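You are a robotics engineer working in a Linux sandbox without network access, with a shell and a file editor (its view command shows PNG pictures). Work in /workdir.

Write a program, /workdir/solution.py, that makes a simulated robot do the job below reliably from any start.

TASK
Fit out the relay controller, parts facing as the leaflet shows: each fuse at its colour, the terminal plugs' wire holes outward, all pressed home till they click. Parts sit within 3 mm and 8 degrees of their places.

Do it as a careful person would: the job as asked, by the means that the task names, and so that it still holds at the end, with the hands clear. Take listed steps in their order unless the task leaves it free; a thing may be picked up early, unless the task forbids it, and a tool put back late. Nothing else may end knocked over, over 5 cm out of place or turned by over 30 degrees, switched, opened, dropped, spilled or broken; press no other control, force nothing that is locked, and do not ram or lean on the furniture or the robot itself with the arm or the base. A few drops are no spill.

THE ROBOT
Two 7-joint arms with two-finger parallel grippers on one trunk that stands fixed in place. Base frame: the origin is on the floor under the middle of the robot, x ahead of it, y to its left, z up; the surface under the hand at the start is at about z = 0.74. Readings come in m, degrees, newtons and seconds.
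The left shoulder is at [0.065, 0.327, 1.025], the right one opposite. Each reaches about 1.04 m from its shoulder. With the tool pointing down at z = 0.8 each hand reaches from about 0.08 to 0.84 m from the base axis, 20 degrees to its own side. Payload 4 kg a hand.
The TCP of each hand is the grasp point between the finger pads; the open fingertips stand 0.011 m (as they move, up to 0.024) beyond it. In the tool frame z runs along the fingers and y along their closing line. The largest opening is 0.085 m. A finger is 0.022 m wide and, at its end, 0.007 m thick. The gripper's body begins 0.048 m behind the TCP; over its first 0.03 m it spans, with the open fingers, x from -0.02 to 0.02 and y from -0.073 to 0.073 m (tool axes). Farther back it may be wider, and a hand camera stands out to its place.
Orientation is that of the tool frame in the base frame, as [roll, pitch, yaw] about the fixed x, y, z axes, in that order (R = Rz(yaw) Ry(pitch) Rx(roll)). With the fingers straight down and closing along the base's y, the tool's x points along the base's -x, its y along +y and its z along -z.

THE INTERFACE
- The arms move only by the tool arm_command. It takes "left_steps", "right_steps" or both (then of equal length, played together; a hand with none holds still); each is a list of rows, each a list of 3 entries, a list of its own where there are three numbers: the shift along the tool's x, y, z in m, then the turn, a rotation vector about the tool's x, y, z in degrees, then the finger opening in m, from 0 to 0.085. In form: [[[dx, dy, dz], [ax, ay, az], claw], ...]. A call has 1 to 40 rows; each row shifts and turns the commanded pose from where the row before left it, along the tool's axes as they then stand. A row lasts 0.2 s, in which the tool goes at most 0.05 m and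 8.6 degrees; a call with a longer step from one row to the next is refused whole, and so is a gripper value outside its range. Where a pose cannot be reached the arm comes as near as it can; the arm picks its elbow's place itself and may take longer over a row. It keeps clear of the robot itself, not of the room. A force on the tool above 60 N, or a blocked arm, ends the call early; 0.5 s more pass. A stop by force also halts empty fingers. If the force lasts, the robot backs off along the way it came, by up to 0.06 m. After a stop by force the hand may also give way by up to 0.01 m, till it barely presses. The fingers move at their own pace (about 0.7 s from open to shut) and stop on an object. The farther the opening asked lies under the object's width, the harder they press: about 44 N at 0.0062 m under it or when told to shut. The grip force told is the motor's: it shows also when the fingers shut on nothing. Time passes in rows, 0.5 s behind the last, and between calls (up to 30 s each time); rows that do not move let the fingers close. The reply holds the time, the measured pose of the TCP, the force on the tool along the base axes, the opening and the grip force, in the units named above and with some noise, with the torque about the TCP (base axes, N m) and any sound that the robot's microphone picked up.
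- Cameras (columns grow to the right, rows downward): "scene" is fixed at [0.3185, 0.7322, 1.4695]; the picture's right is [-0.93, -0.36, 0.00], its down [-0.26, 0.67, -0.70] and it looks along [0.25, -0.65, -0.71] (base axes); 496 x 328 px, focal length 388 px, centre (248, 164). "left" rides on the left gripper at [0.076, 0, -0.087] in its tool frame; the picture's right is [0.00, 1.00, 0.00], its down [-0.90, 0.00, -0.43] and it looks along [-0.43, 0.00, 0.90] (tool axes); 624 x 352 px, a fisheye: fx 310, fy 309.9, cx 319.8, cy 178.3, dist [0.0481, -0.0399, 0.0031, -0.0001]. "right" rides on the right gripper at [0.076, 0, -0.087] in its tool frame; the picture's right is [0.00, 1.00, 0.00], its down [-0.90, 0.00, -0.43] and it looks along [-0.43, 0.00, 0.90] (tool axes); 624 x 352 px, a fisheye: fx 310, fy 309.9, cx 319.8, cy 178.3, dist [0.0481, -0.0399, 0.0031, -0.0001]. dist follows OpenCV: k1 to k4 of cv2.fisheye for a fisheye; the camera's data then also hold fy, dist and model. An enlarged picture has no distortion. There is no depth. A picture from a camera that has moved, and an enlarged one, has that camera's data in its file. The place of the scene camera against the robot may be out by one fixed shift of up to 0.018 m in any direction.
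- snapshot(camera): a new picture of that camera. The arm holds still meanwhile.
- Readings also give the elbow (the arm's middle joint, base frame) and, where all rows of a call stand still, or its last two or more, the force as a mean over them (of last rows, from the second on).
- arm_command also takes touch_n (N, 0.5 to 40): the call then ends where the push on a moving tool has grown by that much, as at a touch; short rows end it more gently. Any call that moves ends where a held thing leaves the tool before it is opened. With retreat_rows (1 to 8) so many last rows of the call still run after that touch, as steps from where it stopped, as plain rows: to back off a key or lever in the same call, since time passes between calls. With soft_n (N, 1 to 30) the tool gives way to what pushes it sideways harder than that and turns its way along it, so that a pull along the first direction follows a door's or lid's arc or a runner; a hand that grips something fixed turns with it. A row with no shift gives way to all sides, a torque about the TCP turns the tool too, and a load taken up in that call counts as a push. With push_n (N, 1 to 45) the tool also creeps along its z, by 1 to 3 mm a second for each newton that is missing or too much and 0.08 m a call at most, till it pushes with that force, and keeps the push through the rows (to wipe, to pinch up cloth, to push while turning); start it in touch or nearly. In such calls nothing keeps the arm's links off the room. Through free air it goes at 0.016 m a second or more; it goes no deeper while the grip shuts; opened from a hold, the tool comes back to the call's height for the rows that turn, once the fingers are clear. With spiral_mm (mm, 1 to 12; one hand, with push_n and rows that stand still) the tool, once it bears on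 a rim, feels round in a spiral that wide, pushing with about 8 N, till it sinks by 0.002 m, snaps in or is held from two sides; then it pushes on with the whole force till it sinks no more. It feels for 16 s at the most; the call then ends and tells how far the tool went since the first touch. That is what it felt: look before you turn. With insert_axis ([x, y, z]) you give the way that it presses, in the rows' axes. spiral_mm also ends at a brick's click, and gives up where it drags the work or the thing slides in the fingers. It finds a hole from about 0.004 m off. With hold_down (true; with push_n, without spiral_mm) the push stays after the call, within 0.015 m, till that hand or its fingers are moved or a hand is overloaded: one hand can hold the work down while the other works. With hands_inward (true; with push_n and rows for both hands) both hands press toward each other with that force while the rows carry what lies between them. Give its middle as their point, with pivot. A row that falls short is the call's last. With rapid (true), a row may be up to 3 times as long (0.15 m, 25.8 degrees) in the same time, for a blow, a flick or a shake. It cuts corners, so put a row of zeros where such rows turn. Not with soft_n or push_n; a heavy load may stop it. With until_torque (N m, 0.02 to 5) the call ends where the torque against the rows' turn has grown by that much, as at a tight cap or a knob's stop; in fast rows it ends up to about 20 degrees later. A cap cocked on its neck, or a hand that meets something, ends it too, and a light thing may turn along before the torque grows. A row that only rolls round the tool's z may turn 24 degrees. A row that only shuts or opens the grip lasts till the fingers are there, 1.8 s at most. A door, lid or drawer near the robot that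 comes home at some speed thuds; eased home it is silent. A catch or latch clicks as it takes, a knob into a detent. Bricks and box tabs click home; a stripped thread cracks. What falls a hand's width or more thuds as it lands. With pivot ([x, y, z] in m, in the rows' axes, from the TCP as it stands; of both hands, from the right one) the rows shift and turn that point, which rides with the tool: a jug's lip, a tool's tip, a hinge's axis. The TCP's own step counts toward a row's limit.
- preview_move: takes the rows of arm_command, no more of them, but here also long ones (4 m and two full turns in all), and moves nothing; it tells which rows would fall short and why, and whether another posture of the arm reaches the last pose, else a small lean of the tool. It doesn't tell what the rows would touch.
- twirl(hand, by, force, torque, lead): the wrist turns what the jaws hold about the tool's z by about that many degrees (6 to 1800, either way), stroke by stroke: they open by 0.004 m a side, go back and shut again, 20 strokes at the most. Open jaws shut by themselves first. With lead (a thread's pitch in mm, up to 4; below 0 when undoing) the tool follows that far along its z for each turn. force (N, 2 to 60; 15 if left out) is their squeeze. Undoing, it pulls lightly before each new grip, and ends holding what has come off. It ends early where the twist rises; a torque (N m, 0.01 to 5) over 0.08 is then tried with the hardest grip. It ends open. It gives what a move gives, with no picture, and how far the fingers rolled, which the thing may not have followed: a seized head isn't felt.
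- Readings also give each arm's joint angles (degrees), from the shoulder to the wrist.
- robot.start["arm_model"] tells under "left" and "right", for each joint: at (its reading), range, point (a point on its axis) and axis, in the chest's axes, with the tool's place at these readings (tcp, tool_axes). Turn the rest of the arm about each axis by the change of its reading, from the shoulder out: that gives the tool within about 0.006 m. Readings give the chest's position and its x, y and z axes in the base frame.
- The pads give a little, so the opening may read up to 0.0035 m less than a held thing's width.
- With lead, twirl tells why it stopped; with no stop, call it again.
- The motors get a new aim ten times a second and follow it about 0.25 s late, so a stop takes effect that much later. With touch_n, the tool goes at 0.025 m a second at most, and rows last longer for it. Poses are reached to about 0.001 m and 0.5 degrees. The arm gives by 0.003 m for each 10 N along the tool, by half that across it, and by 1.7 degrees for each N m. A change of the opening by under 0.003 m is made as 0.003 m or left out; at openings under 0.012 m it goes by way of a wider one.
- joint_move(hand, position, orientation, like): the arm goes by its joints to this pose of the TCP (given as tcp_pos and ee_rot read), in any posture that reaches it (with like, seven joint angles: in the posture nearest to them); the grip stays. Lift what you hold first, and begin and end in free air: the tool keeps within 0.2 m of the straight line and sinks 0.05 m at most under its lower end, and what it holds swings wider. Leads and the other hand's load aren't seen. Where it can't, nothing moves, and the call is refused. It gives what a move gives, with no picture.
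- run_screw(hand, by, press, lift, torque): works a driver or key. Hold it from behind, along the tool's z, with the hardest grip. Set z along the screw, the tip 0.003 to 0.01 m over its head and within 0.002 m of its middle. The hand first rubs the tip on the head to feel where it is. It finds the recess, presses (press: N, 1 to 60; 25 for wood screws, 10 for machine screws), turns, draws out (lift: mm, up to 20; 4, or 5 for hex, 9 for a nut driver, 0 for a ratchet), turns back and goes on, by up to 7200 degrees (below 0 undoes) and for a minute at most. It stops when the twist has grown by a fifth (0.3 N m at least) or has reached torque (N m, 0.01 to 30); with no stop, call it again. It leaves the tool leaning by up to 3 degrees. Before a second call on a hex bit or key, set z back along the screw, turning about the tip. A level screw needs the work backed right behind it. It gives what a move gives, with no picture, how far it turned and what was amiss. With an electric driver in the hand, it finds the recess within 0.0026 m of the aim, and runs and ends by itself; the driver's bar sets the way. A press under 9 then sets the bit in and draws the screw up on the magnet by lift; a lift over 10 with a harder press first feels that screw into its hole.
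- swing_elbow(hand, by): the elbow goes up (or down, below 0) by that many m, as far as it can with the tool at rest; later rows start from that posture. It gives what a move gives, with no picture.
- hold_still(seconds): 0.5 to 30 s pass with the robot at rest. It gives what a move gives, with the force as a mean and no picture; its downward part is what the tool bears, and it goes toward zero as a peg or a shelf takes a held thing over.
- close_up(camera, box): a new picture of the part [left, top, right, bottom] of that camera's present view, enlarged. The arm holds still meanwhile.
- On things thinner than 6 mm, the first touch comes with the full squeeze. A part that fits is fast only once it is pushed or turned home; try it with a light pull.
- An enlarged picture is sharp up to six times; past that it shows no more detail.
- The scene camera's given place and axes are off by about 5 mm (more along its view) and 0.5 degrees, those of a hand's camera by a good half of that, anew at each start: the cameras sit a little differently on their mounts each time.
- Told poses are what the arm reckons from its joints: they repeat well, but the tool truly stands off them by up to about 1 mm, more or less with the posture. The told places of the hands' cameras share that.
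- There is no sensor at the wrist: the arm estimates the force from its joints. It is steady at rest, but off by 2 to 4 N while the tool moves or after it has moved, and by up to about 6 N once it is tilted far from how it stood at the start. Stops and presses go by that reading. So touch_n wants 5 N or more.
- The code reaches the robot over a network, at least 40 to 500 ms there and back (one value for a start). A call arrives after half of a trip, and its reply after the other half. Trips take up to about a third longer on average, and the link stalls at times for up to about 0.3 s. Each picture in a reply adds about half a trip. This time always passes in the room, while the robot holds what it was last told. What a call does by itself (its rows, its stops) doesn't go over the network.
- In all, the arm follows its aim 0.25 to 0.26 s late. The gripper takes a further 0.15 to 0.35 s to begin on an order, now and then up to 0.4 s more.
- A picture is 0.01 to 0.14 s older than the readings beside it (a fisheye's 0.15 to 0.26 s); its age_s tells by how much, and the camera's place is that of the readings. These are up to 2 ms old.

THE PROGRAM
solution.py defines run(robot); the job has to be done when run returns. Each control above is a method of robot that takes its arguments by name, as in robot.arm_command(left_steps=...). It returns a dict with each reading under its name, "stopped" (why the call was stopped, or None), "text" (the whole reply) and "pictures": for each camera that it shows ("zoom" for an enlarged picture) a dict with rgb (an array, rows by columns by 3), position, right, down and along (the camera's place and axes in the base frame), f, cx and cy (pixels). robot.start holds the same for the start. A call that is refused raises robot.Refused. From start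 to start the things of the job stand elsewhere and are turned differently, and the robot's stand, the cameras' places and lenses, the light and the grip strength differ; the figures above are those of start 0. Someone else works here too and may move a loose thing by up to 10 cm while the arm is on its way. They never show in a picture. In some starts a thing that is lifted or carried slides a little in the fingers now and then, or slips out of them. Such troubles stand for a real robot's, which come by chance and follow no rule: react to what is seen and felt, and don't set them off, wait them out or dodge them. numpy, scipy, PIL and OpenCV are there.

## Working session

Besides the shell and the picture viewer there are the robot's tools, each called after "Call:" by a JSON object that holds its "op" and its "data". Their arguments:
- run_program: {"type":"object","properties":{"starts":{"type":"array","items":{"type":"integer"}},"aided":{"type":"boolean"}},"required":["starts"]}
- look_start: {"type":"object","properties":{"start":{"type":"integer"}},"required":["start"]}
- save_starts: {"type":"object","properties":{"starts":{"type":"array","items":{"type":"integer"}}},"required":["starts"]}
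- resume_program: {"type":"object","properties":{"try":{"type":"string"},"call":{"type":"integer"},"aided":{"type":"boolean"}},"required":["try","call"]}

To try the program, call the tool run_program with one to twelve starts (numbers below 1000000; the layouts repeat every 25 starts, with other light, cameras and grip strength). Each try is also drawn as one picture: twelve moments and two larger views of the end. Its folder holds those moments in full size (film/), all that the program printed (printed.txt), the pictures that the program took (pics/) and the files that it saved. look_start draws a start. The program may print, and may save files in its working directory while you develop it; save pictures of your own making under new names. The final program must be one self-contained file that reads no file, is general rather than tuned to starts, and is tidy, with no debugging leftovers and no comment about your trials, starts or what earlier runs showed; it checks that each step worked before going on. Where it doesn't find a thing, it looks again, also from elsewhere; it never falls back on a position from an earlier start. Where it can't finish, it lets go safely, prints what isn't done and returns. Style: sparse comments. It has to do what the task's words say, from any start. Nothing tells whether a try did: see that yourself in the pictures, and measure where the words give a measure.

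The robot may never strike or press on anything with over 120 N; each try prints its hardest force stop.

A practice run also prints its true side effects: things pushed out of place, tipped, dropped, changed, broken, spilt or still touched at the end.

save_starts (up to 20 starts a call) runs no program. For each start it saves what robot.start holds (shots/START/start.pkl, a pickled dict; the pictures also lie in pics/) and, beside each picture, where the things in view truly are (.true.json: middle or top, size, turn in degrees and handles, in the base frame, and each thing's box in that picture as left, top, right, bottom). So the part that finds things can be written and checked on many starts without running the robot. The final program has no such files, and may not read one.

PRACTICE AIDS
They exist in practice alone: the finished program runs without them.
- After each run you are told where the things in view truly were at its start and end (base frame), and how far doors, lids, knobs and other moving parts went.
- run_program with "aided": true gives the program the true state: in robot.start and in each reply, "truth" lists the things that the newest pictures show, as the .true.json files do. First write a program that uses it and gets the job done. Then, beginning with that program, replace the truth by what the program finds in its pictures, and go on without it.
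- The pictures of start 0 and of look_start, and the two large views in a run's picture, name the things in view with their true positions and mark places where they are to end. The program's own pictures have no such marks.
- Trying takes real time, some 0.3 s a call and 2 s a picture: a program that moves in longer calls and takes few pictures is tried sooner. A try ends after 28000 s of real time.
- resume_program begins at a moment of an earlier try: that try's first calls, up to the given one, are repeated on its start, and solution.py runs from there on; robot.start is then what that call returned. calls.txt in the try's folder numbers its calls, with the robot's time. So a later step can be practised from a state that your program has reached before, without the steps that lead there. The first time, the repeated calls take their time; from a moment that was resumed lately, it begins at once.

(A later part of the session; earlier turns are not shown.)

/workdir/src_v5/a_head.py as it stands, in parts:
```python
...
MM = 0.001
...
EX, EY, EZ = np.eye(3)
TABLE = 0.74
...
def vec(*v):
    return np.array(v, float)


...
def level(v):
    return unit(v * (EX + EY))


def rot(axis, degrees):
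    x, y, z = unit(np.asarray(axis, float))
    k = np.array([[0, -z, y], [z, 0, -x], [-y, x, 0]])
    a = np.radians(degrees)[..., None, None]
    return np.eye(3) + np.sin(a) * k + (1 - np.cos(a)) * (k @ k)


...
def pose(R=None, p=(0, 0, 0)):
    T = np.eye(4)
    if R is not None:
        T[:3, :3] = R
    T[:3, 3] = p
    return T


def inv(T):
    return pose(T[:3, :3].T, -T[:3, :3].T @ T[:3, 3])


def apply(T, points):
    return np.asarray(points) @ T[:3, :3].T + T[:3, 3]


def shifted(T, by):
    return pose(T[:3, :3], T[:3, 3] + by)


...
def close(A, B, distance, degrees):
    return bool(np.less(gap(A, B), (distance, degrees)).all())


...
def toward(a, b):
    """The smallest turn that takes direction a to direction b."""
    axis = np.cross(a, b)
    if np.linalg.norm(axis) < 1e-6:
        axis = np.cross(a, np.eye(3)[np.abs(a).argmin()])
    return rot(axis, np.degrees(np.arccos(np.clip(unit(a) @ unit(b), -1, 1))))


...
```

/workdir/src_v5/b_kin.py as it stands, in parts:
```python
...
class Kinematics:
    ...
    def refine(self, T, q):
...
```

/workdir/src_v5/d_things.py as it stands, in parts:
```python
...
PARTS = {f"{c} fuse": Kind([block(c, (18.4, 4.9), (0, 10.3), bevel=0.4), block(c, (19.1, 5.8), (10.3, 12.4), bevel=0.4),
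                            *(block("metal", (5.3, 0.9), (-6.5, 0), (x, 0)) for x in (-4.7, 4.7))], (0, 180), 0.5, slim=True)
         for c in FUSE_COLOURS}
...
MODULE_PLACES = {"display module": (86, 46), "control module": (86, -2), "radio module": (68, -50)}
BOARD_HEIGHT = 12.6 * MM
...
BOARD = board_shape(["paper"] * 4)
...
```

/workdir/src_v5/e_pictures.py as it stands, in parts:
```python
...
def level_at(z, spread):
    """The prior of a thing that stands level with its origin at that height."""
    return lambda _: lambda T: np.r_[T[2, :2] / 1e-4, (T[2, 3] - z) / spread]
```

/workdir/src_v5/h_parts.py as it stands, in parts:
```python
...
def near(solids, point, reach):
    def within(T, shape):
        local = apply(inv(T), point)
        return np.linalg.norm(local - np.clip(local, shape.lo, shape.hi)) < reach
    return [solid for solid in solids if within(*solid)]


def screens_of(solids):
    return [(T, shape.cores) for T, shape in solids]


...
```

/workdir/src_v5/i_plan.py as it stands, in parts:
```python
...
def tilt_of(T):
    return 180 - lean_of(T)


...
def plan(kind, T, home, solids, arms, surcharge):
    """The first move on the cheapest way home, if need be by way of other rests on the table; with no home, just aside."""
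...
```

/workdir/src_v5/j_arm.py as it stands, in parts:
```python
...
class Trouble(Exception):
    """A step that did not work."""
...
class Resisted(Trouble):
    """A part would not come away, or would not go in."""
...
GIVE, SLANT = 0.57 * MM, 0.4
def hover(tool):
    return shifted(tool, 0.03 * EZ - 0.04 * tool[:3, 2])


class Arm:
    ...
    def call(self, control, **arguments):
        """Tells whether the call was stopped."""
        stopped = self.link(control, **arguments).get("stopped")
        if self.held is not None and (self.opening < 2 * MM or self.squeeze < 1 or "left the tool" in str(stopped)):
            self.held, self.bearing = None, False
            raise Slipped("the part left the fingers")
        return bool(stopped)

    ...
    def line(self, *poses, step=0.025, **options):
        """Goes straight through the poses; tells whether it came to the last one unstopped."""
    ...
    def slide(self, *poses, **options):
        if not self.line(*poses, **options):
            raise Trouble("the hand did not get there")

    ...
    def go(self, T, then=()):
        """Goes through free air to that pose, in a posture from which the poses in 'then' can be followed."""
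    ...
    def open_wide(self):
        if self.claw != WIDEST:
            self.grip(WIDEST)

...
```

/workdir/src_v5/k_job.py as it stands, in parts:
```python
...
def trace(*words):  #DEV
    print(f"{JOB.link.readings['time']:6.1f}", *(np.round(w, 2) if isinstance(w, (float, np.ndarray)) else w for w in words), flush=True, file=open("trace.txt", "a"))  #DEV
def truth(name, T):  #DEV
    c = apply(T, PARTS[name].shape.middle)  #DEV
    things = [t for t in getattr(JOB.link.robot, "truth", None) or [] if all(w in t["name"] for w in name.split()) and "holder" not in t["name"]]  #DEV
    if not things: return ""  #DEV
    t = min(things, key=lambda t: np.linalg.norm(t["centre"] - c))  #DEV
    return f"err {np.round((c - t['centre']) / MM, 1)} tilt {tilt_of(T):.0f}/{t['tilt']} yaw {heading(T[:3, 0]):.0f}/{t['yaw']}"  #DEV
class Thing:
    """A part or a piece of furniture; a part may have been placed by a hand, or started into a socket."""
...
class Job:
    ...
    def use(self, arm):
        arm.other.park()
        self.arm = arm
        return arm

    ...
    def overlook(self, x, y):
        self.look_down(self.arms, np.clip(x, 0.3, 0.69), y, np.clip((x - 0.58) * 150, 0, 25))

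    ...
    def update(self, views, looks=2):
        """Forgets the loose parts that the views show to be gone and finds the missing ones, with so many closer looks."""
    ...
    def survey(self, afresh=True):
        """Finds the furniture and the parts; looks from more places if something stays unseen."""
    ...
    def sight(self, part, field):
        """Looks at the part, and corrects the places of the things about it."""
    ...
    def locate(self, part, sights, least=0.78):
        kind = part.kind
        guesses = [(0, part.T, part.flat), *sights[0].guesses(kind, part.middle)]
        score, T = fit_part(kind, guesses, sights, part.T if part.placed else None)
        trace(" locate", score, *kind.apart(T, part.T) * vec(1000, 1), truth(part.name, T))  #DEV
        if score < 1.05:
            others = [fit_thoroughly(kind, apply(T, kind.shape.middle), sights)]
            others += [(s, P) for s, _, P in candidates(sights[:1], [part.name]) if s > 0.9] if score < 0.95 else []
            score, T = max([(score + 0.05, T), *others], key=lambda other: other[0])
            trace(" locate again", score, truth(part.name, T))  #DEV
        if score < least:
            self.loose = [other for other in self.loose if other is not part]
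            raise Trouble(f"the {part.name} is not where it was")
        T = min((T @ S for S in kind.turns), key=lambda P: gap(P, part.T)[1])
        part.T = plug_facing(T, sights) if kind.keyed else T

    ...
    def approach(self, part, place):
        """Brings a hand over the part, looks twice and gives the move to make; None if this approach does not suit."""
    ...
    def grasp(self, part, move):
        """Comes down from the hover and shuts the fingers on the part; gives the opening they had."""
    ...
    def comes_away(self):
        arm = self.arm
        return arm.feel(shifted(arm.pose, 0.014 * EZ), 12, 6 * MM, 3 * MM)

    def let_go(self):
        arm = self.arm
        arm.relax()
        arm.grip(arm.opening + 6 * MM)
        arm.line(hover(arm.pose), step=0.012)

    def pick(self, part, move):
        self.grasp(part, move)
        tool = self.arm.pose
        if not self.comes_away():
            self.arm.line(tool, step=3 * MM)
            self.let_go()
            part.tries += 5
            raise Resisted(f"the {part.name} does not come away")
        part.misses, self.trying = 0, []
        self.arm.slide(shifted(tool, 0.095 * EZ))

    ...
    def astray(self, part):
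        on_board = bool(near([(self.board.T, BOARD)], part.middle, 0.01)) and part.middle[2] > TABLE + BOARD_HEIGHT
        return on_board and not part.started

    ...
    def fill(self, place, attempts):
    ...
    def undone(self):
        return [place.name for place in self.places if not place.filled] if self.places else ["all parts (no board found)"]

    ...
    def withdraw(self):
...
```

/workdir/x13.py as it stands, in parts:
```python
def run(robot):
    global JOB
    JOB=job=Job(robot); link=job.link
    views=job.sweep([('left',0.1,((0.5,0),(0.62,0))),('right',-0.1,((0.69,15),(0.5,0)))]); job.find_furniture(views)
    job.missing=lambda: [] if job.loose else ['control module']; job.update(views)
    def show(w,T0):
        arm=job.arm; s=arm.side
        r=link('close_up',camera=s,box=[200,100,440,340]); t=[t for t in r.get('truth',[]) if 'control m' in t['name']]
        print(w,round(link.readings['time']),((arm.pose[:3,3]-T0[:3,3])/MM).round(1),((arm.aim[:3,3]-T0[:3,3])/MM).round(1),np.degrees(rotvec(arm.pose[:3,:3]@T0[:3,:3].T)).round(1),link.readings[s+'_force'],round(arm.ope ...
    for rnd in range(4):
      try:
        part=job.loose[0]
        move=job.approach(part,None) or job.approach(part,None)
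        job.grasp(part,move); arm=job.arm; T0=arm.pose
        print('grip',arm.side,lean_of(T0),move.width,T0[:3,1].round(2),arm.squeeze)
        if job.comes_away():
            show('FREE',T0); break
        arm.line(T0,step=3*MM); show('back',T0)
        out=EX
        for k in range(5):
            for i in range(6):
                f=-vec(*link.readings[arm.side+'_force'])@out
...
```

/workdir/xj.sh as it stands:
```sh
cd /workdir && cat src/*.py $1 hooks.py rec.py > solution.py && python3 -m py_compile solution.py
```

```bash
cd /workdir && python3 - <<'E'
s=open('x13.py').read()
s=s.replace("job.missing=lambda: [] if job.loose else ['control module']; job.update(views)","pass")
s=s.replace("""        part=job.loose[0]
        move=job.approach(part,None) or job.approach(part,None)
""","""        if rnd==0: job.overlook(0.64,-0.02)
        t=[t for t in link('close_up',camera=job.arm.side,box=[200,50,440,290])['truth'] if 'control m' in t['name']][0]
        k=PARTS['control module']; T=pose(rot(EZ,t['yaw'])); T[:3,3]=vec(*t['centre'])-T[:3,:3]@k.shape.middle
        part=Thing('control module',T); move=job.plan(part,None); arm=job.use(move.arm); arm.open_wide(); tool=part.T@move.grip
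        arm.go(shifted(hover(tool),0.03*EZ),[tool]); arm.slide(hover(tool))
""")
open('x13.py','w').write(s)
E
bash xj.sh x13.py; cat src/h_parts.py | sed -n 14,215p
```

```text
def sunk(points, solids):
    """How deep each point lies in the solids."""
    return np.max([np.full(len(points), -1.0), *(shape.depth(apply(inv(T), points), sole=2 * MM) for T, shape in solids)], 0)


def aligned(T, shape, view):
    """The pose, shifted over the table to where this view shows the shape."""
    def prior(_):
        return lambda P: np.r_[(P[:3, 3] - T[:3, 3]) / (vec(1, 1, 0.05) * MM),
                               rotvec(P[:3, :3] @ T[:3, :3].T) / (1e-4, 1e-4, 2e-3)]
    if view.shows(view.project(apply(T, shape.edges[0]))).sum() < 80:
        return T
    return refine(shape, T, [view], prior, (6, 3.5, 2, 1.2))


class Sight:
    """What a view shows that the known solids do not explain; paper may show any colour."""

    def __init__(self, view, solids):
        self.view, self.solids = view, []
        self.masks = np.zeros((len(STUFFS) + 1, *(view.size[::-1] // 2 + 1).astype(int)), np.uint8)
        self.masks[STUFFS.index("mat")] = 1
        for T, boxes in view.screens:
            for box in boxes:
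                self.paint(T, box, -1)
        self.learn(solids)

    def learn(self, solids):
        for T, shape in solids:
            T = T if shape is LEAFLET else aligned(T, shape, self.view)
            self.solids.append((T, shape))
            for box, stuff in zip(shape.boxes, shape.stuffs):
                self.paint(T, box, stuff)
            if shape.stuffs[0] == LAMINATE:
                for covered in ("mat", "grey"):
                    self.paint(T, shape.boxes[0] * (0.96, 0.94, 0), STUFFS.index(covered), 0)
        self.masks[:-1] |= self.masks[STUFFS.index("paper")]
        self.allowed = np.packbits(self.masks, 0).transpose(1, 2, 0).copy()

    def paint(self, T, box, stuff, value=1):
        points = apply(T, corners(box[None] + vec(-1, 1)[:, None] * 1.2 * MM)[0])
        if apply(inv(self.view.T), points)[:, 2].max() > 0.02:
            outline = cv2.convexHull((self.view.project(points) / 2).round().astype(np.int32))
            cv2.fillConvexPoly(self.masks[stuff], outline, value)

    @cached_property
    def greening(self):
        """The logarithm of how much more green a spot has than the laminate about it; white glare cancels out of this."""
        height, width = self.masks.shape[1:]
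        pixels = grid(np.arange(height), np.arange(width))[..., ::-1] * 2
        light = (sample(self.view.rgb, pixels) * self.view.gain / 255) ** 2.2
        excess = np.clip(40 * np.log(np.maximum(light @ vec(-0.5, 1, -0.5), 0.003)) + 240, 0, 255)
        bare = (self.masks[LAMINATE] > self.masks[[GREEN, OLIVE]].max(0)) & (light[..., 1] > 1.25 * light[..., ::2].max(-1))
        abstaining = pixels.sum(-1) // 2 % 2 * 255
        reach = min(int(0.01 * self.view.scale(self.view.on_level(self.view.size / 2, TABLE))), 100)
        usual = cv2.medianBlur(np.where(bare, excess, abstaining).astype(np.uint8), 2 * reach + 1)
        return ((excess - usual) / 40 * bare).astype(np.float32)

    def odds(self, uv):
        """How much likelier each stuff is than the backdrop, from -1 to 1."""
        allowed = np.unpackbits(sample(self.allowed, uv / 2, cv2.INTER_NEAREST), -1)[..., :len(STUFFS) + 1] > 0
        stuffs = self.view.stuffs(uv)
        odds = stuffs - np.where(allowed[..., :-1], stuffs, -9).max(-1, keepdims=True)
        if allowed[..., LAMINATE].any():
            odds[..., GREEN] = np.maximum(odds[..., GREEN], (sample(self.greening, uv / 2) - 0.35) * 12)
        return np.tanh(odds / 3) * (self.view.shows(uv, 0) & ~allowed[..., -1])[..., None]

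    def seeds(self, names):
        """Spots that have the colours of these parts: strength, name and place."""
        view = self.view
        pitch = 1.5 * MM * view.scale(view.on_level(view.size / 2, TABLE))
        uv = grid(np.arange(0, view.size[0], pitch), np.arange(0, view.size[1], pitch))
        odds, found = np.maximum(self.odds(uv), 0), []
        strange = (ndimage.uniform_filter(odds.max(-1), 3) > 0.35).astype(np.uint8)
        odds[cv2.dilate(cv2.erode(strange, np.ones((37, 37))), np.ones((43, 43))) > 0] = 0
        for name in names:
            kind = PARTS[name]
            layer = ndimage.gaussian_filter(odds[..., kind.telling].max(-1), np.sqrt(kind.area) / (9 * MM))
            at = np.argwhere((layer > 0.15) & (layer == ndimage.maximum_filter(layer, int(kind.shape.reach / MM))))
            ring = np.array([rot(EZ, a)[:2, 0] for a in range(0, 360, 30)]) * kind.shape.reach / (1.2 * MM)
            around = np.sort(sample(layer, (at[:, None] + ring)[..., ::-1]), 1)[:, -4:].mean(1)
            found += [(s, name, view.on_level(p * pitch, TABLE + 0.01))
                      for s, p in zip(layer[tuple(at.T)] - around, at) if s > 0.15]
        return found

    def guesses(self, kind, point, flat_ones=5, others=2):
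        """Poses whose templates fit about that point, best first, each with its score and whether it lies flat."""
        view, (frames, shares) = self.view, kind.templates
        F = toward(EZ, unit(point - view.eye))
        steps = (np.arange(83) - 41) * kind.cell / 2
        fine = self.odds(view.project(point + grid(steps, steps, [0])[:, :, 0] @ F.T))[..., kind.stuffs]
        fine = cv2.GaussianBlur(fine.astype(np.float32), (0, 0), 0.6)
        cells = grid(*[np.arange(-14, 15) * 2.0] * 2, [0])[:, :, 0]
        turns, middles, scores = [], [], []
        for roll in (rot(EZ, a) for a in range(0, 360, 12)):
            patch = sample(fine, (cells @ roll.T)[..., 1::-1] + 41).reshape(29, 29, -1)
            windows = np.lib.stride_tricks.sliding_window_view(patch, (19, 19, len(kind.stuffs)))
            fits = windows.reshape(121, -1) @ shares.T
            turns.append(F @ roll @ frames.transpose(0, 2, 1))
            middles.append(point + cells[9:20, 9:20].reshape(-1, 3)[fits.argmax(0)] @ (F @ roll).T * kind.cell / 2)
            scores.append(fits.max(0) * kind.cell ** 2 / kind.area)
        turns, middles, scores = (np.concatenate(c) for c in (turns, middles, scores))
        nearness = turns[:, 2] @ kind.rests.T
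        guesses = []
        for flat, count in ((True, flat_ones), (False, others)):
            left = np.where((nearness.max(1) > 0.98) == flat, scores, -np.inf)
            for _ in range(count):
                i = left.argmax()
                R = toward(turns[i] @ kind.rests[nearness[i].argmax()], EZ) @ turns[i] if flat else turns[i]
                if left[i] > max(0.6 * scores.max(), 0.1):
                    guesses.append((scores[i], pose(R, middles[i] - R @ kind.shape.middle), flat))
                for S in kind.turns:
                    left[(turns * (turns[i] @ S[:3, :3])).sum((1, 2)) > 2.6] = -np.inf
        return sorted(guesses, key=lambda g: -g[0])

    def colour_fit(self, kind, T, screens):
        """How well the colours bear out the part at that pose and end at its outline, 1 at best."""
        eye, middle = self.view.eye, apply(T, kind.shape.middle)
        steps = (np.arange(38) - 18.5) * kind.cell * 0.6
        rays = unit(middle - eye + grid(steps, steps, [0]).reshape(-1, 3) @ toward(EZ, middle - eye).T)
        way, stuff, face = kind.shape.cast(apply(inv(T), eye), rays @ T[:3, :3])
        uv = self.view.project(eye + rays)
        odds, weights = self.odds(uv), np.ones(len(uv))
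        if GREEN in kind.telling:
            # Before the board, only the upward faces of a green part stand out.
            laminate, green = (sample(self.masks[k], uv / 2) > 0 for k in (LAMINATE, GREEN))
            weights[laminate & (green | (np.abs(T[2, face]) < 0.7))] = 0.2
            odds[laminate, GREEN] = np.maximum(odds[laminate, GREEN], 1.4 * odds[laminate, GREEN])
        seen = np.flatnonzero(stuff >= 0)
        seen = seen[~hidden(eye + rays[seen] * way[seen, None], eye, screens + self.view.screens)]
        off = ndimage.distance_transform_edt((stuff < 0).reshape(38, 38)).ravel()
        around = np.maximum(odds[(off > 1) & (off < 5)], 0)
        spill = np.maximum(around[:, kind.telling].max(1), 0.6 * around[:, kind.stuffs].max(1))
        return (odds[seen, stuff[seen]] @ weights[seen] - spill.sum()) / (weights[seen].sum() + 12)

    def score(self, kind, T, screens):
        return self.colour_fit(kind, T, screens) + Edges(kind.shape, T, self.view, 0.8 * MM, screens).match()


class Relief:
    """How high the solids reach about a point; their sides are drawn in, as their places are not exact."""

    def __init__(self, solids, point, reach):
        solids = [solid for solid in solids if solid[1] is not LEAFLET]
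        steps = np.arange(-reach, reach, MM)
        sky = grid(point[0] + steps, point[1] + steps, [1.0]).reshape(-1, 3)
        drops = [shape.cast(apply(inv(T), sky), np.tile(-T[2, :3], (len(sky), 1)))[0] for T, shape in solids]
        heights = 1 - np.min([np.full(len(sky), 1 - TABLE), *drops], 0).reshape(len(steps), -1)
        self.origin, self.heights = sky[0, :2], ndimage.minimum_filter(heights, 5).astype(np.float32)
        self.pockets = np.array([EZ, *(apply(T, pocket) for T, shape in solids for pocket in shape.pockets)])

    def in_pocket(self, T, shifts=np.zeros((1, 3))):
        return (np.linalg.norm(T[:3, 3] + shifts[:, None] - self.pockets, axis=2).min(1) < 6 * MM) & (T[2, 2] > 0.8)

    def settle(self, kind, T, eye):
        """Slides the pose along the line of sight to its lowest clear place; the tenon may be sunk in a pocket."""
        way, skin = eye - apply(T, kind.shape.middle), kind.shape.skin(4 * MM)[0]
        lifts = np.outer(TABLE - apply(T, kind.hull)[:, 2].min() + np.arange(200) * 0.25 * MM, way / way[2])
        points = apply(T, skin) + lifts[:, None]
        depth = sample(self.heights, (points[..., :2] - self.origin)[..., ::-1] / MM, cv2.INTER_NEAREST) - points[..., 2]
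        depth[np.outer(self.in_pocket(T, lifts), skin[:, 2] < -1e-6)] = 0
        return shifted(T, lifts[(depth.max(1) < 0.15 * MM).argmax()])


def fit_part(kind, guesses, sights, expected=None):
    """The best of the guesses once laid on the pictures' edges: its score, near 2 at best, and its pose."""
    views, eye, middle = [sight.view for sight in sights], sights[0].view.eye, apply(guesses[0][1], kind.shape.middle)
    solids = near(sights[0].solids, middle, kind.shape.reach + 0.025)
    screens, relief = screens_of(solids), Relief(solids, middle, kind.shape.reach + 0.03)

    def tried(T, flat, reaches):
        def resting(now):
            height = apply(relief.settle(kind, now, eye), kind.shape.middle)[2]
            up = kind.rests[(kind.rests @ now[2, :3]).argmax()]
            return lambda P: np.r_[(apply(P, kind.shape.middle)[2] - height) / (0.05 * MM), flat * P[:2, :3] @ up / 0.002]
        T = refine(kind.shape, T, views, resting, reaches, screens)
        skin = apply(T, kind.shape.skin(4 * MM)[0])
        leaning = sunk(skin[skin[:, 2] > skin[:, 2].min() + 2.5 * MM], solids).max() > -2 * MM
        if relief.in_pocket(T)[0]:
            doubt = -0.1 if flat else 0.15
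        else:
            doubt = (0.1 if leaning else 0.3) * (not flat) + kind.unrest(T) * (0.5 if leaning and not flat else 1)
            doubt += 0.3 * (kind.slim and T[2, 2] > 0.75)
        if expected is not None and np.less(kind.apart(T, expected), (6 * MM, 20)).all():
            doubt -= 0.15
        return np.mean([sight.score(kind, T, screens) for sight in sights]) - doubt, T, flat
    tries = sorted((tried(relief.settle(kind, T, eye), flat, (2.5, 1.6, 1)) for _, T, flat in guesses), key=lambda t: -t[0])
    best = tries[:2 + len(tries) // 12]
    tries = [*(tried(T, flat, (1.5, 1, 0.7)) for _, T, flat in best),
             *(tried(T, False, (2, 1.4, 1, 0.7)) for _, T, _ in best[:-1] or best)]
    return max(tries, key=lambda t: t[0])[:2]


def fit_thoroughly(kind, point, sights):
    """For a part that shows poorly: tries every way that it can lie there."""
    turns = []
    for R in (rot(EZ, yaw) @ toward(up, EZ) for up in kind.rests for yaw in range(0, 360, 24)):
        if not any(((other @ S[:3, :3]) * R).sum() > 2.9 for other in turns for S in kind.turns):
            turns.append(R)
    lying = [(0, pose(R, point - R @ kind.shape.middle), True) for R in turns]
```

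Call:
{"op": "run_program", "data": {"starts": [10], "aided": true}}

```text
start 10: the program ran to its end; ended at 560 s after 198 calls; force stops 0; side effects: none; picture: runs/052_start10/film.png
truly, at the start (base frame, m): red fuse middle [0.628, 0.152, 0.742], turned -142.0 degrees; blue fuse middle [0.58, 0.277, 0.754], turned -90.0 degrees; yellow fuse middle [0.438, 0.026, 0.742], turned 167.0 degrees; green fuse middle [0.58, 0.229, 0.754], turned -90.0 degrees; green terminal plug middle [0.617, 0.343, 0.746], turned -148.0 degrees; green terminal plug middle [0.444, 0.287, 0.746], turned -26.0 degrees; green terminal plug middle [0.383, 0.077, 0.746], turned -85.0 degrees; green terminal plug middle [0.454, 0.098, 0.746], turned 149.0 degrees; blue display module middle [0.431, -0.341, 0.749], turned 129.0 degrees; purple control module middle [0.641, -0.02, 0.754], turned -168.0 degrees; red radio module middle [0.635, -0.45, 0.754], turned 76.0 degrees; white knob middle [0.418, -0.113, 0.748], turned 139.0 degrees; orange relay middle [0.777, 0.308, 0.75], turned 113.0 degrees; orange relay middle [0.665, 0.229, 0.765], turned -90.0 degrees; orange relay middle [0.77, 0.176, 0.75], turned 4.0 degrees; orange relay middle [0.713, 0.133, 0.75], turned -108.0 degrees
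truly, at the end (base frame, m): red fuse middle [0.628, 0.152, 0.742], turned -142.0 degrees; blue fuse middle [0.58, 0.277, 0.754], turned -90.0 degrees; yellow fuse middle [0.438, 0.026, 0.742], turned 167.0 degrees; green fuse middle [0.58, 0.229, 0.754], turned -90.0 degrees; green terminal plug middle [0.617, 0.343, 0.746], turned -148.0 degrees; green terminal plug middle [0.444, 0.287, 0.746], turned -26.0 degrees; green terminal plug middle [0.383, 0.077, 0.746], turned -85.0 degrees; green terminal plug middle [0.454, 0.098, 0.746], turned 149.0 degrees; blue display module middle [0.431, -0.341, 0.749], turned 129.0 degrees; purple control module middle [0.674, -0.018, 0.749], turned -168.0 degrees; red radio module middle [0.635, -0.45, 0.754], turned 76.0 degrees; white knob middle [0.418, -0.113, 0.748], turned 139.0 degrees; orange relay middle [0.777, 0.308, 0.75], turned 113.0 degrees; orange relay middle [0.665, 0.229, 0.765], turned -90.0 degrees; orange relay middle [0.77, 0.176, 0.75], turned 4.0 degrees; orange relay middle [0.713, 0.133, 0.75], turned -108.0 degrees
  0.3] [-21.3, -6.5, 7.3] 28.0 [([0.644, -0.019, 0.752], -168.0, 1)]
  load 339 [ 0.9  0.4 -0.2] [14.1  0.   0. ] [-0.4  1.4  0.3] [-23.2, -7.4, 8.1] 28.0 [([0.644, -0.019, 0.752], -168.0, 1)]
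  load 340 [ 1.3  0.5 -0.3] [15.8  0.   0. ] [-0.5  1.9  0.4] [-26.2, -8.9, 8.1] 28.0 [([0.644, -0.019, 0.752], -168.0, 1)]
0 356 [ 1.8  0.6 -0.1] [15.8  0.   0. ] [-0.6  2.2  0.5] [-23.0, -7.8, 7.2] 28.0 [([0.645, -0.019, 0.752], -168.0, 1)]
1 374 [ 2.2  0.7 -0.3] [17.6  0.   0. ] [-0.6  2.4  0.5] [-25.6, -7.8, 7.1] 28.0 [([0.645, -0.019, 0.752], -168.0, 2)]
2 392 [ 2.8  0.8 -0.4] [19.7  0.   0. ] [-0.7  2.6  0.6] [-25.2, -7.5, 8.2] 28.0 [([0.645, -0.019, 0.752], -168.0, 2)]
3 410 [ 3.3  0.9 -0.5] [20.9  0.   0. ] [-0.6  2.7  0.6] [-26.6, -6.7, 7.4] 28.0 [([0.646, -0.019, 0.752], -168.0, 2)]
4 426 [ 3.7  1.2 -0.7] [20.9  0.   0. ] [-0.6  2.7  0.6] [-26.7, -6.9, 7.6] 28.0 [([0.646, -0.018, 0.752], -168.0, 2)]
off 432 [ 5.8  2.9 92.3] [ 5.5  2.8 91.8] [-0.6  2.6  0.6] [0.4, 0.4, 1.6] 33.6 [([0.646, -0.018, 0.752], -168.0, 2)]
grip right 0.5099017024407926 0.028000000000072012 [ 0.21 -0.98  0.01] 39.0
back 450 [0. 0. 0.] [0. 0. 0.] [0. 0. 0.] [-0.1, -1.0, 0.5] 28.0 [([0.646, -0.018, 0.752], -168.0, 2)]
  load 452 [0. 0. 0.] [4. 0. 0.] [-0.   0.1  0. ] [-8.0, -3.4, 3.1] 28.0 [([0.646, -0.018, 0.752], -168.0, 2)]
  load 454 [ 0.2  0.1 -0.1] [8. 0. 0.] [-0.1  0.6  0.2] [-15.9, -5.0, 4.9] 28.0 [([0.646, -0.018, 0.752], -168.0, 2)]
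  load 456 [ 0.5  0.2 -0.1] [11.5  0.   0. ] [-0.4  1.2  0.3] [-20.1, -6.7, 7.1] 28.0 [([0.646, -0.018, 0.752], -168.0, 2)]
  load 458 [ 0.7  0.1 -0.3] [14.  0.  0.] [-0.4  1.4  0.3] [-23.4, -7.4, 7.1] 28.0 [([0.646, -0.018, 0.752], -168.0, 2)]
  load 459 [ 0.9  0.2 -0.3] [15.7  0.   0. ] [-0.5  1.8  0.4] [-26.5, -8.2, 7.8] 28.0 [([0.646, -0.018, 0.752], -167.0, 2)]
0 475 [ 1.5  0.5 -0.2] [15.7  0.   0. ] [-0.6  2.   0.5] [-24.9, -7.1, 7.6] 28.0 [([0.647, -0.018, 0.752], -167.0, 2)]
1 493 [ 2.   0.7 -0.3] [16.9  0.   0. ] [-0.7  2.2  0.5] [-25.4, -7.3, 7.6] 28.0 [([0.647, -0.018, 0.752], -167.0, 2)]
2 510 [ 2.5  0.9 -0.5] [18.1  0.   0. ] [-0.7  2.4  0.6] [-26.5, -7.4, 7.3] 28.0 [([0.648, -0.018, 0.752], -167.0, 2)]
3 526 [17.9  1.   0.8] [18.1  0.   0. ] [0. 0. 0.] [0.0, 1.2, 0.0] 28.0 [([0.664, -0.017, 0.753], -168.0, 2)]
4 547 [30.   0.4  0.2] [30.1  0.   0. ] [0. 0. 0.] [-0.6, 1.3, -0.1] 28.0 [([0.676, -0.018, 0.752], -168.0, 2)]
off 553 [29.8  2.8 92.5] [29.6  2.4 91.9] [0. 0. 0.] [-0.4, 1.0, -1.5] 33.9 [([0.674, -0.018, 0.749], -168.0, 0)]
```

```bash
cd /workdir && sed -n 215,315p src/h_parts.py; grep -n "def level_at" -A8 src/*.py
```

```text
    lying = [(0, pose(R, point - R @ kind.shape.middle), True) for R in turns]
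    return fit_part(kind, lying + sights[0].guesses(kind, point, 8, 16), sights)


def fit_held(kind, held, sight):
    """Score and pose in the tool's frame of a part between the pads, where it can only have slid and swung."""
    tool = sight.view.tool
    T, axis, anchor = tool @ held, held[1, :3], apply(inv(held), fingertip(0.02) * EZ)

    def tried(P, reaches, slide, swing):
        def misfits(Q):
            slid = (apply(Q, anchor) - apply(T, anchor)) @ tool[:3, :3]
            tipped = (Q[:3, :3] @ axis) @ tool[:3, [0, 2]]
            return np.r_[slid / vec(slide, 0.1, slide) / MM, tipped / 0.002, rotvec(Q[:3, :3].T @ T[:3, :3]) / swing]
        P = refine(kind.shape, P, [sight.view], lambda _: misfits, reaches)
        distance, turn = kind.apart(P, T)
        edges = Edges(kind.shape, P, sight.view, 0.8 * MM)
        score = (1.5 * edges.match() + 0.5 * max(sight.colour_fit(kind, P, []), 0)) * min(1, (edges.share + 0.01) / share)
        return score - 16 * distance - 0.008 * turn - 0.16 * (swing > 0.01), P
    share = Edges(kind.shape, T, sight.view, MM).share + 0.01
    best = tried(T, (2, 1.2, 0.8, 0.5), 0.12, 0.001)
    first = best  #DEV
    if best[0] < 1.3 or kind.apart(best[1], T)[0] > MM:
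        pivot = pose(tool[:3, :3], apply(T, anchor))
        starts = (pivot @ pose(rot(EY, swing), MM * vec(x, 0, z)) @ inv(pivot) @ T
                  for swing in (-16, 0, 16) for x in (-4, 0, 4) for z in (-3, 0, 3, 6, 10))
        other = max((tried(P, (2.5, 1.5), 0.5, 1) for P in starts), key=lambda t: t[0])[1]
        straight = pose(T[:3, :3], apply(other, kind.shape.middle) - T[:3, :3] @ kind.shape.middle)
        best = max(best, tried(other, (1.2, 0.8, 0.5), 0.5, 1), tried(straight, (1.5, 1, 0.7, 0.5), 0.5, 0.001),
                   key=lambda t: t[0])
    if best is not first: trace("  (stiff fit", first[0], *kind.apart(first[1], T) * vec(1000, 1), ")")  #DEV
    return best[0], inv(tool) @ best[1]


def plug_facing(T, sights):
    """A plug's pose, turned round if the long side that shows best has holes where it should be blank, or the reverse."""
    x, middle = np.arange(-9.75, 10, 0.5), PARTS["plug"].shape.middle
    for sight in sights:
        squareness = unit(apply(inv(T), sight.view.eye) - middle)[1]
        band = apply(T, grid(x, [6.25 * np.sign(squareness)], [4, 5.5, 7]).reshape(-1, 3) * MM)
        screens = sight.view.screens + screens_of(near(sight.solids, band[0], 0.05))
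        if abs(squareness) > 0.25 and hidden(band, sight.view.eye, screens).mean() < 0.3:
            green = sight.view.tone(sight.view.project(band))[:, 1].reshape(-1, 3).mean(1)
            stripes = abs((np.gradient(green)[3:-3] * np.hanning(34) * np.exp(0.4j * np.pi * x[3:-3])).mean())
            trace("  stripes", stripes * 100, squareness)  #DEV
            return T if (stripes > 0.007) == (squareness < 0) else T @ pose(rot(EZ, 180))
    return T


def overlap(name, T, parts):
    """The share of the part's core that lies within the others, each a name with a pose."""
    shape = PARTS[name].shape
    core = apply(T, shape.skin(4 * MM)[0] * 0.7 + shape.middle * 0.3)
    return (sunk(core, [(P, PARTS[other].shape) for other, P in parts]) > 0).mean()


def candidates(sights, wanted, thorough=False):
    """Score, name and pose of whatever might be one of the wanted parts."""
    seeds, spots = [(*seed, sight) for sight in sights for seed in sight.seeds(set(wanted))], []
    for strength, name, point, sight in sorted(seeds, key=lambda seed: -seed[0]):
        uv, scale, reach = sight.view.project(point), sight.view.scale(point), PARTS[name].shape.reach
        entry = (strength ** 2 * scale * min(min(*uv, *(sight.view.size - uv)) / scale / reach + 0.01, 1.3), point, sight)
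        same = [entries for other, entries in spots if other == name and np.linalg.norm(entries[0][1] - point) < 0.9 * reach]
        same[0].append(entry) if same else spots.append((name, [entry]))
    for name in sorted(set(wanted)):
        kind, sure = PARTS[name], []
        queue = sorted((sorted(e, key=lambda e: -e[0]) for other, e in spots if other == name), key=lambda e: -e[0][0])
        for rank, entries in enumerate(queue[:wanted.count(name) + 8]):
            for _, point, sight in entries[:2]:
                guesses = sight.guesses(kind, point)
                if not guesses or overlap(name, guesses[0][1], sure) > 0.3:
                    break
                if thorough and rank < 3:
                    score, T = fit_thoroughly(kind, point, [sight])
                else:
                    score, T = fit_part(kind, guesses, [sight])
                yield score, name, T
                if score > 1.35 and overlap(name, T, sure) < 0.1:
                    sure.append((name, T))
                if not 0.6 < score < 1.35:
                    break
            if len(sure) == wanted.count(name):
                break


def find_parts(sights, wanted):
    """Looks for the listed parts, the large ones first; gives names and poses of the sure finds and of the doubtful."""
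    wanted, found, doubtful = list(wanted), [], []
    for small in (False, True, None):
        names, before = [name for name in wanted if small in (None, PARTS[name].area < 4e-4)], len(found)
        for score, name, T in sorted(candidates(sights, names, small is None), key=lambda c: -c[0]) if names else ():
            if name not in wanted or overlap(name, T, found + doubtful) >= 0.1:
                continue
            if score > 0.9:
                found.append((name, T))
                wanted.remove(name)
            elif score > 0.3 and small is None:
                doubtful.append((name, T))
        for sight in sights if wanted else ():
            sight.learn([(T, PARTS[name].shape) for name, T in found[before:]])
    return found, doubtful
src/e_pictures.py:150:def level_at(z, spread):
src/e_pictures.py-151-    """The prior of a thing that stands level with its origin at that height."""
src/e_pictures.py-152-    return lambda _: lambda T: np.r_[T[2, :2] / 1e-4, (T[2, 3] - z) / spread]
```

```bash
cd /workdir && python3 - <<'E'
p='src/h_parts.py'; s=open(p).read()
s=s.replace('''def fit_held(kind, held, sight):''','''def fit_sunken(kind, T, sights):
    """Score and pose of an upright part that has caught in the board with its tenon."""
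    top, way = TABLE + BOARD_HEIGHT, sights[0].view.eye - T[:3, 3]
    T = pose(toward(T[:3, 2], EZ) @ T[:3, :3], T[:3, 3] + way * (top - T[2, 3]) / way[2])
    screens = screens_of(near(sights[0].solids, T[:3, 3], kind.shape.reach + 0.025))
    T = refine(kind.shape, T, [sight.view for sight in sights], level_at(top, 0.2 * MM), (2.5, 1.6, 1, 0.7), screens)
    return np.mean([sight.score(kind, T, screens) for sight in sights]) - 0.1, T


def fit_held(kind, held, sight):''')
open(p,'w').write(s)
p='src/k_job.py'; s=open(p).read()
s=s.replace('''        if score < 1.05:
            others = [fit_thoroughly''','''        if part.name in MODULE_PLACES and self.astray(part):
            others = [fit_sunken(kind, P, sights) for _, P, _ in guesses if tilt_of(P) < 25]
            trace(" sunken", [round(s, 2) for s, _ in others], *(truth(part.name, P) for _, P in others[:1]))  #DEV
            score, T = max([(score, T), *others], key=lambda other: other[0])
        if score < 1.05:
            others = [fit_thoroughly''')
s=s.replace('''    def pick(self, part, move):
        self.grasp(part, move)
        tool = self.arm.pose
        if not self.comes_away():
            self.arm.line(tool, step=3 * MM)
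            self.let_go()
            part.tries += 5
            raise Resisted(f"the {part.name} does not come away")
''','''    def draw_off(self, part, tool):
        """Draws a part that has caught on the board's edge outward, no harder than a plug is pushed home."""
        arm, local = self.arm, apply(inv(self.board.T), part.middle)
        overhang = (local - np.clip(local, *BOARD.boxes[0])) * (EX + EY)
        if not 0 < np.linalg.norm(overhang) < part.shape.reach:
            return False
        for lead in (27, 29, 31):
            aim = shifted(tool, lead * GIVE * level(self.board.T[:3, :3] @ overhang))
            arm.line(aim, step=2.5 * MM)
            arm.bearing = True
            if close(arm.pose, aim, 4 * MM, 3) or arm.call("hold_still", seconds=30):
                break
            trace("   drawn", (arm.pose - tool)[:3, 3] / MM, vec(*self.link.readings[arm.side + "_force"]), arm.squeeze)  #DEV
        part.T = shifted(part.T, (arm.pose - tool)[:3, 3] * (EX + EY))
        return True

    def pick(self, part, move):
        self.grasp(part, move)
        tool = self.arm.pose
        if not self.comes_away():
            self.trying = []
            self.arm.line(tool, step=3 * MM)
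            drawn = self.draw_off(part, tool)
            self.let_go()
            if drawn:
                raise Trouble(f"the {part.name} was caught on the board's edge")
            self.trying, part.tries = [(self.arm, tool)], part.tries + 5
            raise Resisted(f"the {part.name} does not come away")
''')
open(p,'w').write(s)
E
bash mk.sh
```

```text
2354 solution.py
```

Call:
{"op": "run_program", "data": {"starts": [35], "aided": true}}

```text
start 35: the program ran to its end; ended at 2240 s after 1022 calls; force stops 0; side effects: none; picture: runs/053_start35/film.png
truly, at the start (base frame, m): red fuse middle [0.628, 0.152, 0.742], turned -142.0 degrees; blue fuse middle [0.58, 0.277, 0.754], turned -90.0 degrees; yellow fuse middle [0.438, 0.026, 0.742], turned 167.0 degrees; green fuse middle [0.58, 0.229, 0.754], turned -90.0 degrees; green terminal plug middle [0.617, 0.343, 0.746], turned -149.0 degrees; green terminal plug middle [0.444, 0.287, 0.746], turned -26.0 degrees; green terminal plug middle [0.383, 0.077, 0.746], turned -85.0 degrees; green terminal plug middle [0.454, 0.098, 0.746], turned 149.0 degrees; blue display module middle [0.431, -0.342, 0.749], turned 129.0 degrees; purple control module middle [0.641, -0.02, 0.754], turned -168.0 degrees; red radio module middle [0.635, -0.45, 0.754], turned 76.0 degrees; white knob middle [0.418, -0.113, 0.748], turned 139.0 degrees; orange relay middle [0.777, 0.308, 0.75], turned 113.0 degrees; orange relay middle [0.665, 0.229, 0.765], turned -90.0 degrees; orange relay middle [0.77, 0.176, 0.75], turned 4.0 degrees; orange relay middle [0.713, 0.132, 0.75], turned -108.0 degrees
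truly, at the end (base frame, m): red fuse middle [0.55, 0.028, 0.764], turned -90.0 degrees; blue fuse middle [0.55, -0.013, 0.764], turned 90.0 degrees; yellow fuse middle [0.55, -0.054, 0.764], turned 90.0 degrees; green fuse middle [0.55, -0.095, 0.764], turned -90.0 degrees; green terminal plug middle [0.506, -0.095, 0.766], turned -90.0 degrees; green terminal plug middle [0.506, -0.013, 0.766], turned -90.0 degrees; green terminal plug middle [0.506, 0.028, 0.766], turned -90.0 degrees; green terminal plug middle [0.506, -0.054, 0.766], turned -90.0 degrees; blue display module middle [0.606, -0.156, 0.764], turned -90.0 degrees; purple control module middle [0.558, -0.156, 0.764], turned -90.0 degrees; red radio module middle [0.51, -0.138, 0.769], turned -90.0 degrees; white knob middle [0.51, -0.178, 0.77], turned 36.0 degrees; orange relay middle [0.598, -0.095, 0.775], turned 90.0 degrees; orange relay middle [0.598, 0.028, 0.775], turned -90.0 degrees; orange relay middle [0.598, -0.054, 0.775], turned -90.0 degrees; orange relay middle [0.598, -0.013, 0.775], turned 90.0 degrees
All parts are fitted.
```

```bash
cd /workdir; grep -nE "control|drawn|sunken|TROUBLE|SURVEY" runs/053_start35/trace.txt | cut -c1-165 | head -70; uptime; ps aux --sort=-%cpu | head -4 | cut -c1-150
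```

```text
14:  51.1    found control module [ 0.64 -0.02  0.76] err [-4.5 -0.9  8. ] tilt 5/1 yaw -168/-168.0
20:  51.1 SURVEY 6 16 missing []
21:  51.1 control module -> table 0 right [ 0.64 -0.02  0.76] tilt 5 lean 5>0 w 28 cost 6.1  
23:  73.9  sunken [np.float64(0.66), np.float64(1.3)] err [-6.9 -1.9 -1. ] tilt 0/1 yaw -168/-168.0
25:  77.5  sunken [np.float64(1.23), np.float64(1.23), np.float64(1.23)] err [ 0.1 -0.2 -1.3] tilt 0/1 yaw -167/-168.0
27: 122.5    drawn [ 2.6  1.  -0.7] [-21.2  -5.5   7.5] 37.8
28: 154.0    drawn [ 4.5  1.3 -1. ] [-18.2  -2.1   3.4] 37.7
29: 185.5    drawn [ 6.3  1.9 -1.6] [-17.3  -3.7   3.4] 38.3
30: 190.3 TROUBLE Trouble the control module was caught on the board's edge
32: 202.6 control module -> table 0 right [ 0.65 -0.02  0.75] tilt 0 lean 0>0 w 28 cost 6.4  
34: 213.8  sunken [np.float64(0.59), np.float64(0.97), np.float64(0.6)] err [ 4.9  0.7 -1.3] tilt 0/3 yaw -167/-167.0
37: 221.9  sunken [np.float64(0.91), np.float64(0.91), np.float64(0.91)] err [ 0.1 -0.1 -0.6] tilt 0/3 yaw -166/-167.0
39: 267.3    drawn [ 3.   0.9 -1.6] [-19.2  -2.8   4.1] 37.7
40: 298.8    drawn [ 10.7   2.5 -10.2] [-5.6  4.  -3.8] 37.6
41: 330.2    drawn [ 11.    2.4 -10.3] [-6.3  4.3 -3.9] 38.3
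42: 334.6 TROUBLE Trouble the control module was caught on the board's edge
88: 512.4 TROUBLE Slipped the part left the fingers
128: 632.6 TROUBLE Trouble the blue fuse does not click
135: 723.1 SURVEY 6 15 missing []
326:1281.3 TROUBLE Slipped the part left the fingers
345:1340.2 control module -> seat right [ 0.65 -0.02  0.75] tilt 3 lean 3>0 w 28 cost 1.3  
348:1356.9  sunken [np.float64(1.5), np.float64(1.5), np.float64(1.5)] err [-0.8  0.4  0.2] tilt 0/1 yaw -167/-167.0
350:1401.7    drawn [ 1.6  0.7 -0.3] [-23.1  -7.7   6.3] 38.2
351:1433.1    drawn [ 2.5  0.8 -0.5] [-24.3  -7.3   5.8] 38.1
352:1464.7    drawn [ 3.3  1.1 -0.5] [-24.6  -7.5   6.7] 37.6
353:1469.2 TROUBLE Trouble the control module was caught on the board's edge
355:1474.3 control module -> seat right [ 0.65 -0.02  0.75] tilt 0 lean 0>0 w 28 cost 2.0  
358:1489.0  sunken [np.float64(1.18), np.float64(1.18), np.float64(1.18)] err [ 0.4 -0.2  1.3] tilt 0/2 yaw -166/-167.0
360:1499.0 TROUBLE Trouble the fingers did not close on the control module
362:1512.1 control module -> seat right [ 0.65 -0.02  0.75] tilt 0 lean 10>10 w 28 cost 2.4  
364:1515.5  sunken [np.float64(1.49), np.float64(1.49), np.float64(1.49)] err [-0.9 -0.   0.5] tilt 0/2 yaw -166/-167.0
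366:1519.2  sunken [np.float64(1.54), np.float64(1.54), np.float64(1.54), np.float64(1.54)] err [-0.8 -0.   0.4] tilt 0/2 yaw -166/-167.0
368:1564.7    drawn [ 1.8  0.8 -0.2] [-22.3  -6.9   6.8] 37.5
369:1596.2    drawn [ 2.7  0.9 -0.6] [-22.7  -7.6   7. ] 38.3
370:1627.6    drawn [ 3.4  1.2 -0.4] [-22.9  -6.8   6.6] 37.9
371:1631.9 TROUBLE Trouble the control module was caught on the board's edge
373:1637.0 control module -> seat right [ 0.65 -0.02  0.75] tilt 2 lean 8>10 w 28 cost 1.9  
377:1688.3    drawn [15.4  0.5  0.1] [-0.5  0.3 -0.7] 37.8
378:1693.3 TROUBLE Trouble the control module was caught on the board's edge
380:1698.4 control module -> seat right [ 0.66 -0.02  0.75] tilt 2 lean 8>10 w 28 cost 1.3  
397:1749.4  HOME control module
 10:48:19 up 17:08,  0 users,  load average: 0.07, 0.04, 0.02
USER       PID %CPU %MEM    VSZ   RSS TTY      STAT START   TIME COMMAND
root         1  0.3  0.3  67272 14780 ?        S<Ll Dec24   4:03 /process_api --firecracker-init --addr 0.0.0.0:2024 --max-ws-buffer-size 32768 --bloc
root      2328  0.3  0.0      0     0 ?        I    Dec24   3:13 [kdamond.0]
```

```bash
cd /workdir && python3 - <<'E'
p='src/k_job.py'; s=open(p).read()
a=s.index("    def draw_off("); b=s.index("        part.misses, self.trying = 0, []")
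s=s[:a]+'''    def draw_off(self, part, outward):
        """Draws a part that has caught on the board's edge away from it, no harder than a plug is pushed home."""
        arm, tool = self.arm, self.arm.pose
        way = outward + SLANT * (outward @ level(tool[:3, 3] - arm.kin.shoulder)) * EZ
        for lead in (17 * MM, 18.5 * MM, 20 * MM):
            arm.line(shifted(tool, lead * way), step=2.5 * MM)
            arm.bearing = True
            arm.call("hold_still", seconds=30)
            trace("   drawn", (arm.pose - tool)[:3, 3] / MM, vec(*self.link.readings[arm.side + "_force"]), arm.squeeze)  #DEV
            if close(arm.pose, arm.aim, 4 * MM, 3):
                return
        part.T = shifted(part.T, 2 * MM * outward)
        self.let_go()

    def pick(self, part, move):
        self.grasp(part, move)
        tool = self.arm.pose
        if not self.comes_away():
            self.arm.line(tool, step=3 * MM)
            local = apply(inv(self.board.T), part.middle)
            overhang = self.board.T[:3, :2] @ (local - np.clip(local, *BOARD.boxes[0]))[:2]
            if 0 < np.linalg.norm(overhang) < part.shape.reach:
                self.trying = []
                self.draw_off(part, level(overhang))
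                raise Trouble(f"the {part.name} had caught on the board's edge")
            self.let_go()
            part.tries += 5
            raise Resisted(f"the {part.name} does not come away")
'''+s[b:]
s=s.replace('''[round(s, 2) for s, _ in others]''','''np.array([s for s, _ in others])''')
open(p,'w').write(s)
E
cat > x14.py <<'E'


def run(robot):
    global JOB
    import time
    JOB=job=Job(robot); job.survey()
    for place in job.places:
        if place.name=='control module': job.fill(place,15)
    job.withdraw(); print('control module' in job.undone(), time.process_time())
E
bash xj.sh x14.py
```

```text
(no output)
```

Call:
{"op": "run_program", "data": {"starts": [60], "aided": true}}

```text
start 60: the program ran to its end; ended at 903 s after 282 calls; force stops 0; side effects: none; picture: runs/054_start60/film.png
truly, at the start (base frame, m): red fuse middle [0.628, 0.152, 0.742], turned -142.0 degrees; blue fuse middle [0.58, 0.277, 0.754], turned -90.0 degrees; yellow fuse middle [0.438, 0.026, 0.742], turned 167.0 degrees; green fuse middle [0.58, 0.229, 0.754], turned -90.0 degrees; green terminal plug middle [0.617, 0.343, 0.746], turned -148.0 degrees; green terminal plug middle [0.444, 0.287, 0.746], turned -26.0 degrees; green terminal plug middle [0.383, 0.077, 0.746], turned -85.0 degrees; green terminal plug middle [0.454, 0.098, 0.746], turned 149.0 degrees; blue display module middle [0.431, -0.341, 0.749], turned 129.0 degrees; purple control module middle [0.641, -0.02, 0.754], turned -168.0 degrees; red radio module middle [0.635, -0.45, 0.754], turned 76.0 degrees; white knob middle [0.418, -0.113, 0.748], turned 139.0 degrees; orange relay middle [0.777, 0.308, 0.75], turned 113.0 degrees; orange relay middle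 [0.665, 0.229, 0.765], turned -90.0 degrees; orange relay middle [0.77, 0.176, 0.75], turned 4.0 degrees; orange relay middle [0.713, 0.133, 0.75], turned -108.0 degrees
truly, at the end (base frame, m): red fuse middle [0.628, 0.152, 0.742], turned -142.0 degrees; blue fuse middle [0.58, 0.277, 0.754], turned -90.0 degrees; yellow fuse middle [0.438, 0.026, 0.742], turned 167.0 degrees; green fuse middle [0.58, 0.229, 0.754], turned -90.0 degrees; green terminal plug middle [0.617, 0.343, 0.746], turned -148.0 degrees; green terminal plug middle [0.444, 0.287, 0.746], turned -26.0 degrees; green terminal plug middle [0.383, 0.077, 0.746], turned -85.0 degrees; green terminal plug middle [0.454, 0.098, 0.746], turned 149.0 degrees; blue display module middle [0.431, -0.341, 0.749], turned 129.0 degrees; purple control module middle [0.558, -0.156, 0.764], turned -90.0 degrees; red radio module middle [0.635, -0.45, 0.754], turned 76.0 degrees; white knob middle [0.418, -0.113, 0.748], turned 139.0 degrees; orange relay middle [0.777, 0.308, 0.75], turned 113.0 degrees; orange relay middle [0.665, 0.229, 0.765], turned -90.0 degrees; orange relay middle [0.77, 0.176, 0.75], turned 4.0 degrees; orange relay middle [0.713, 0.133, 0.75], turned -108.0 degrees
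False 71.755863202
```

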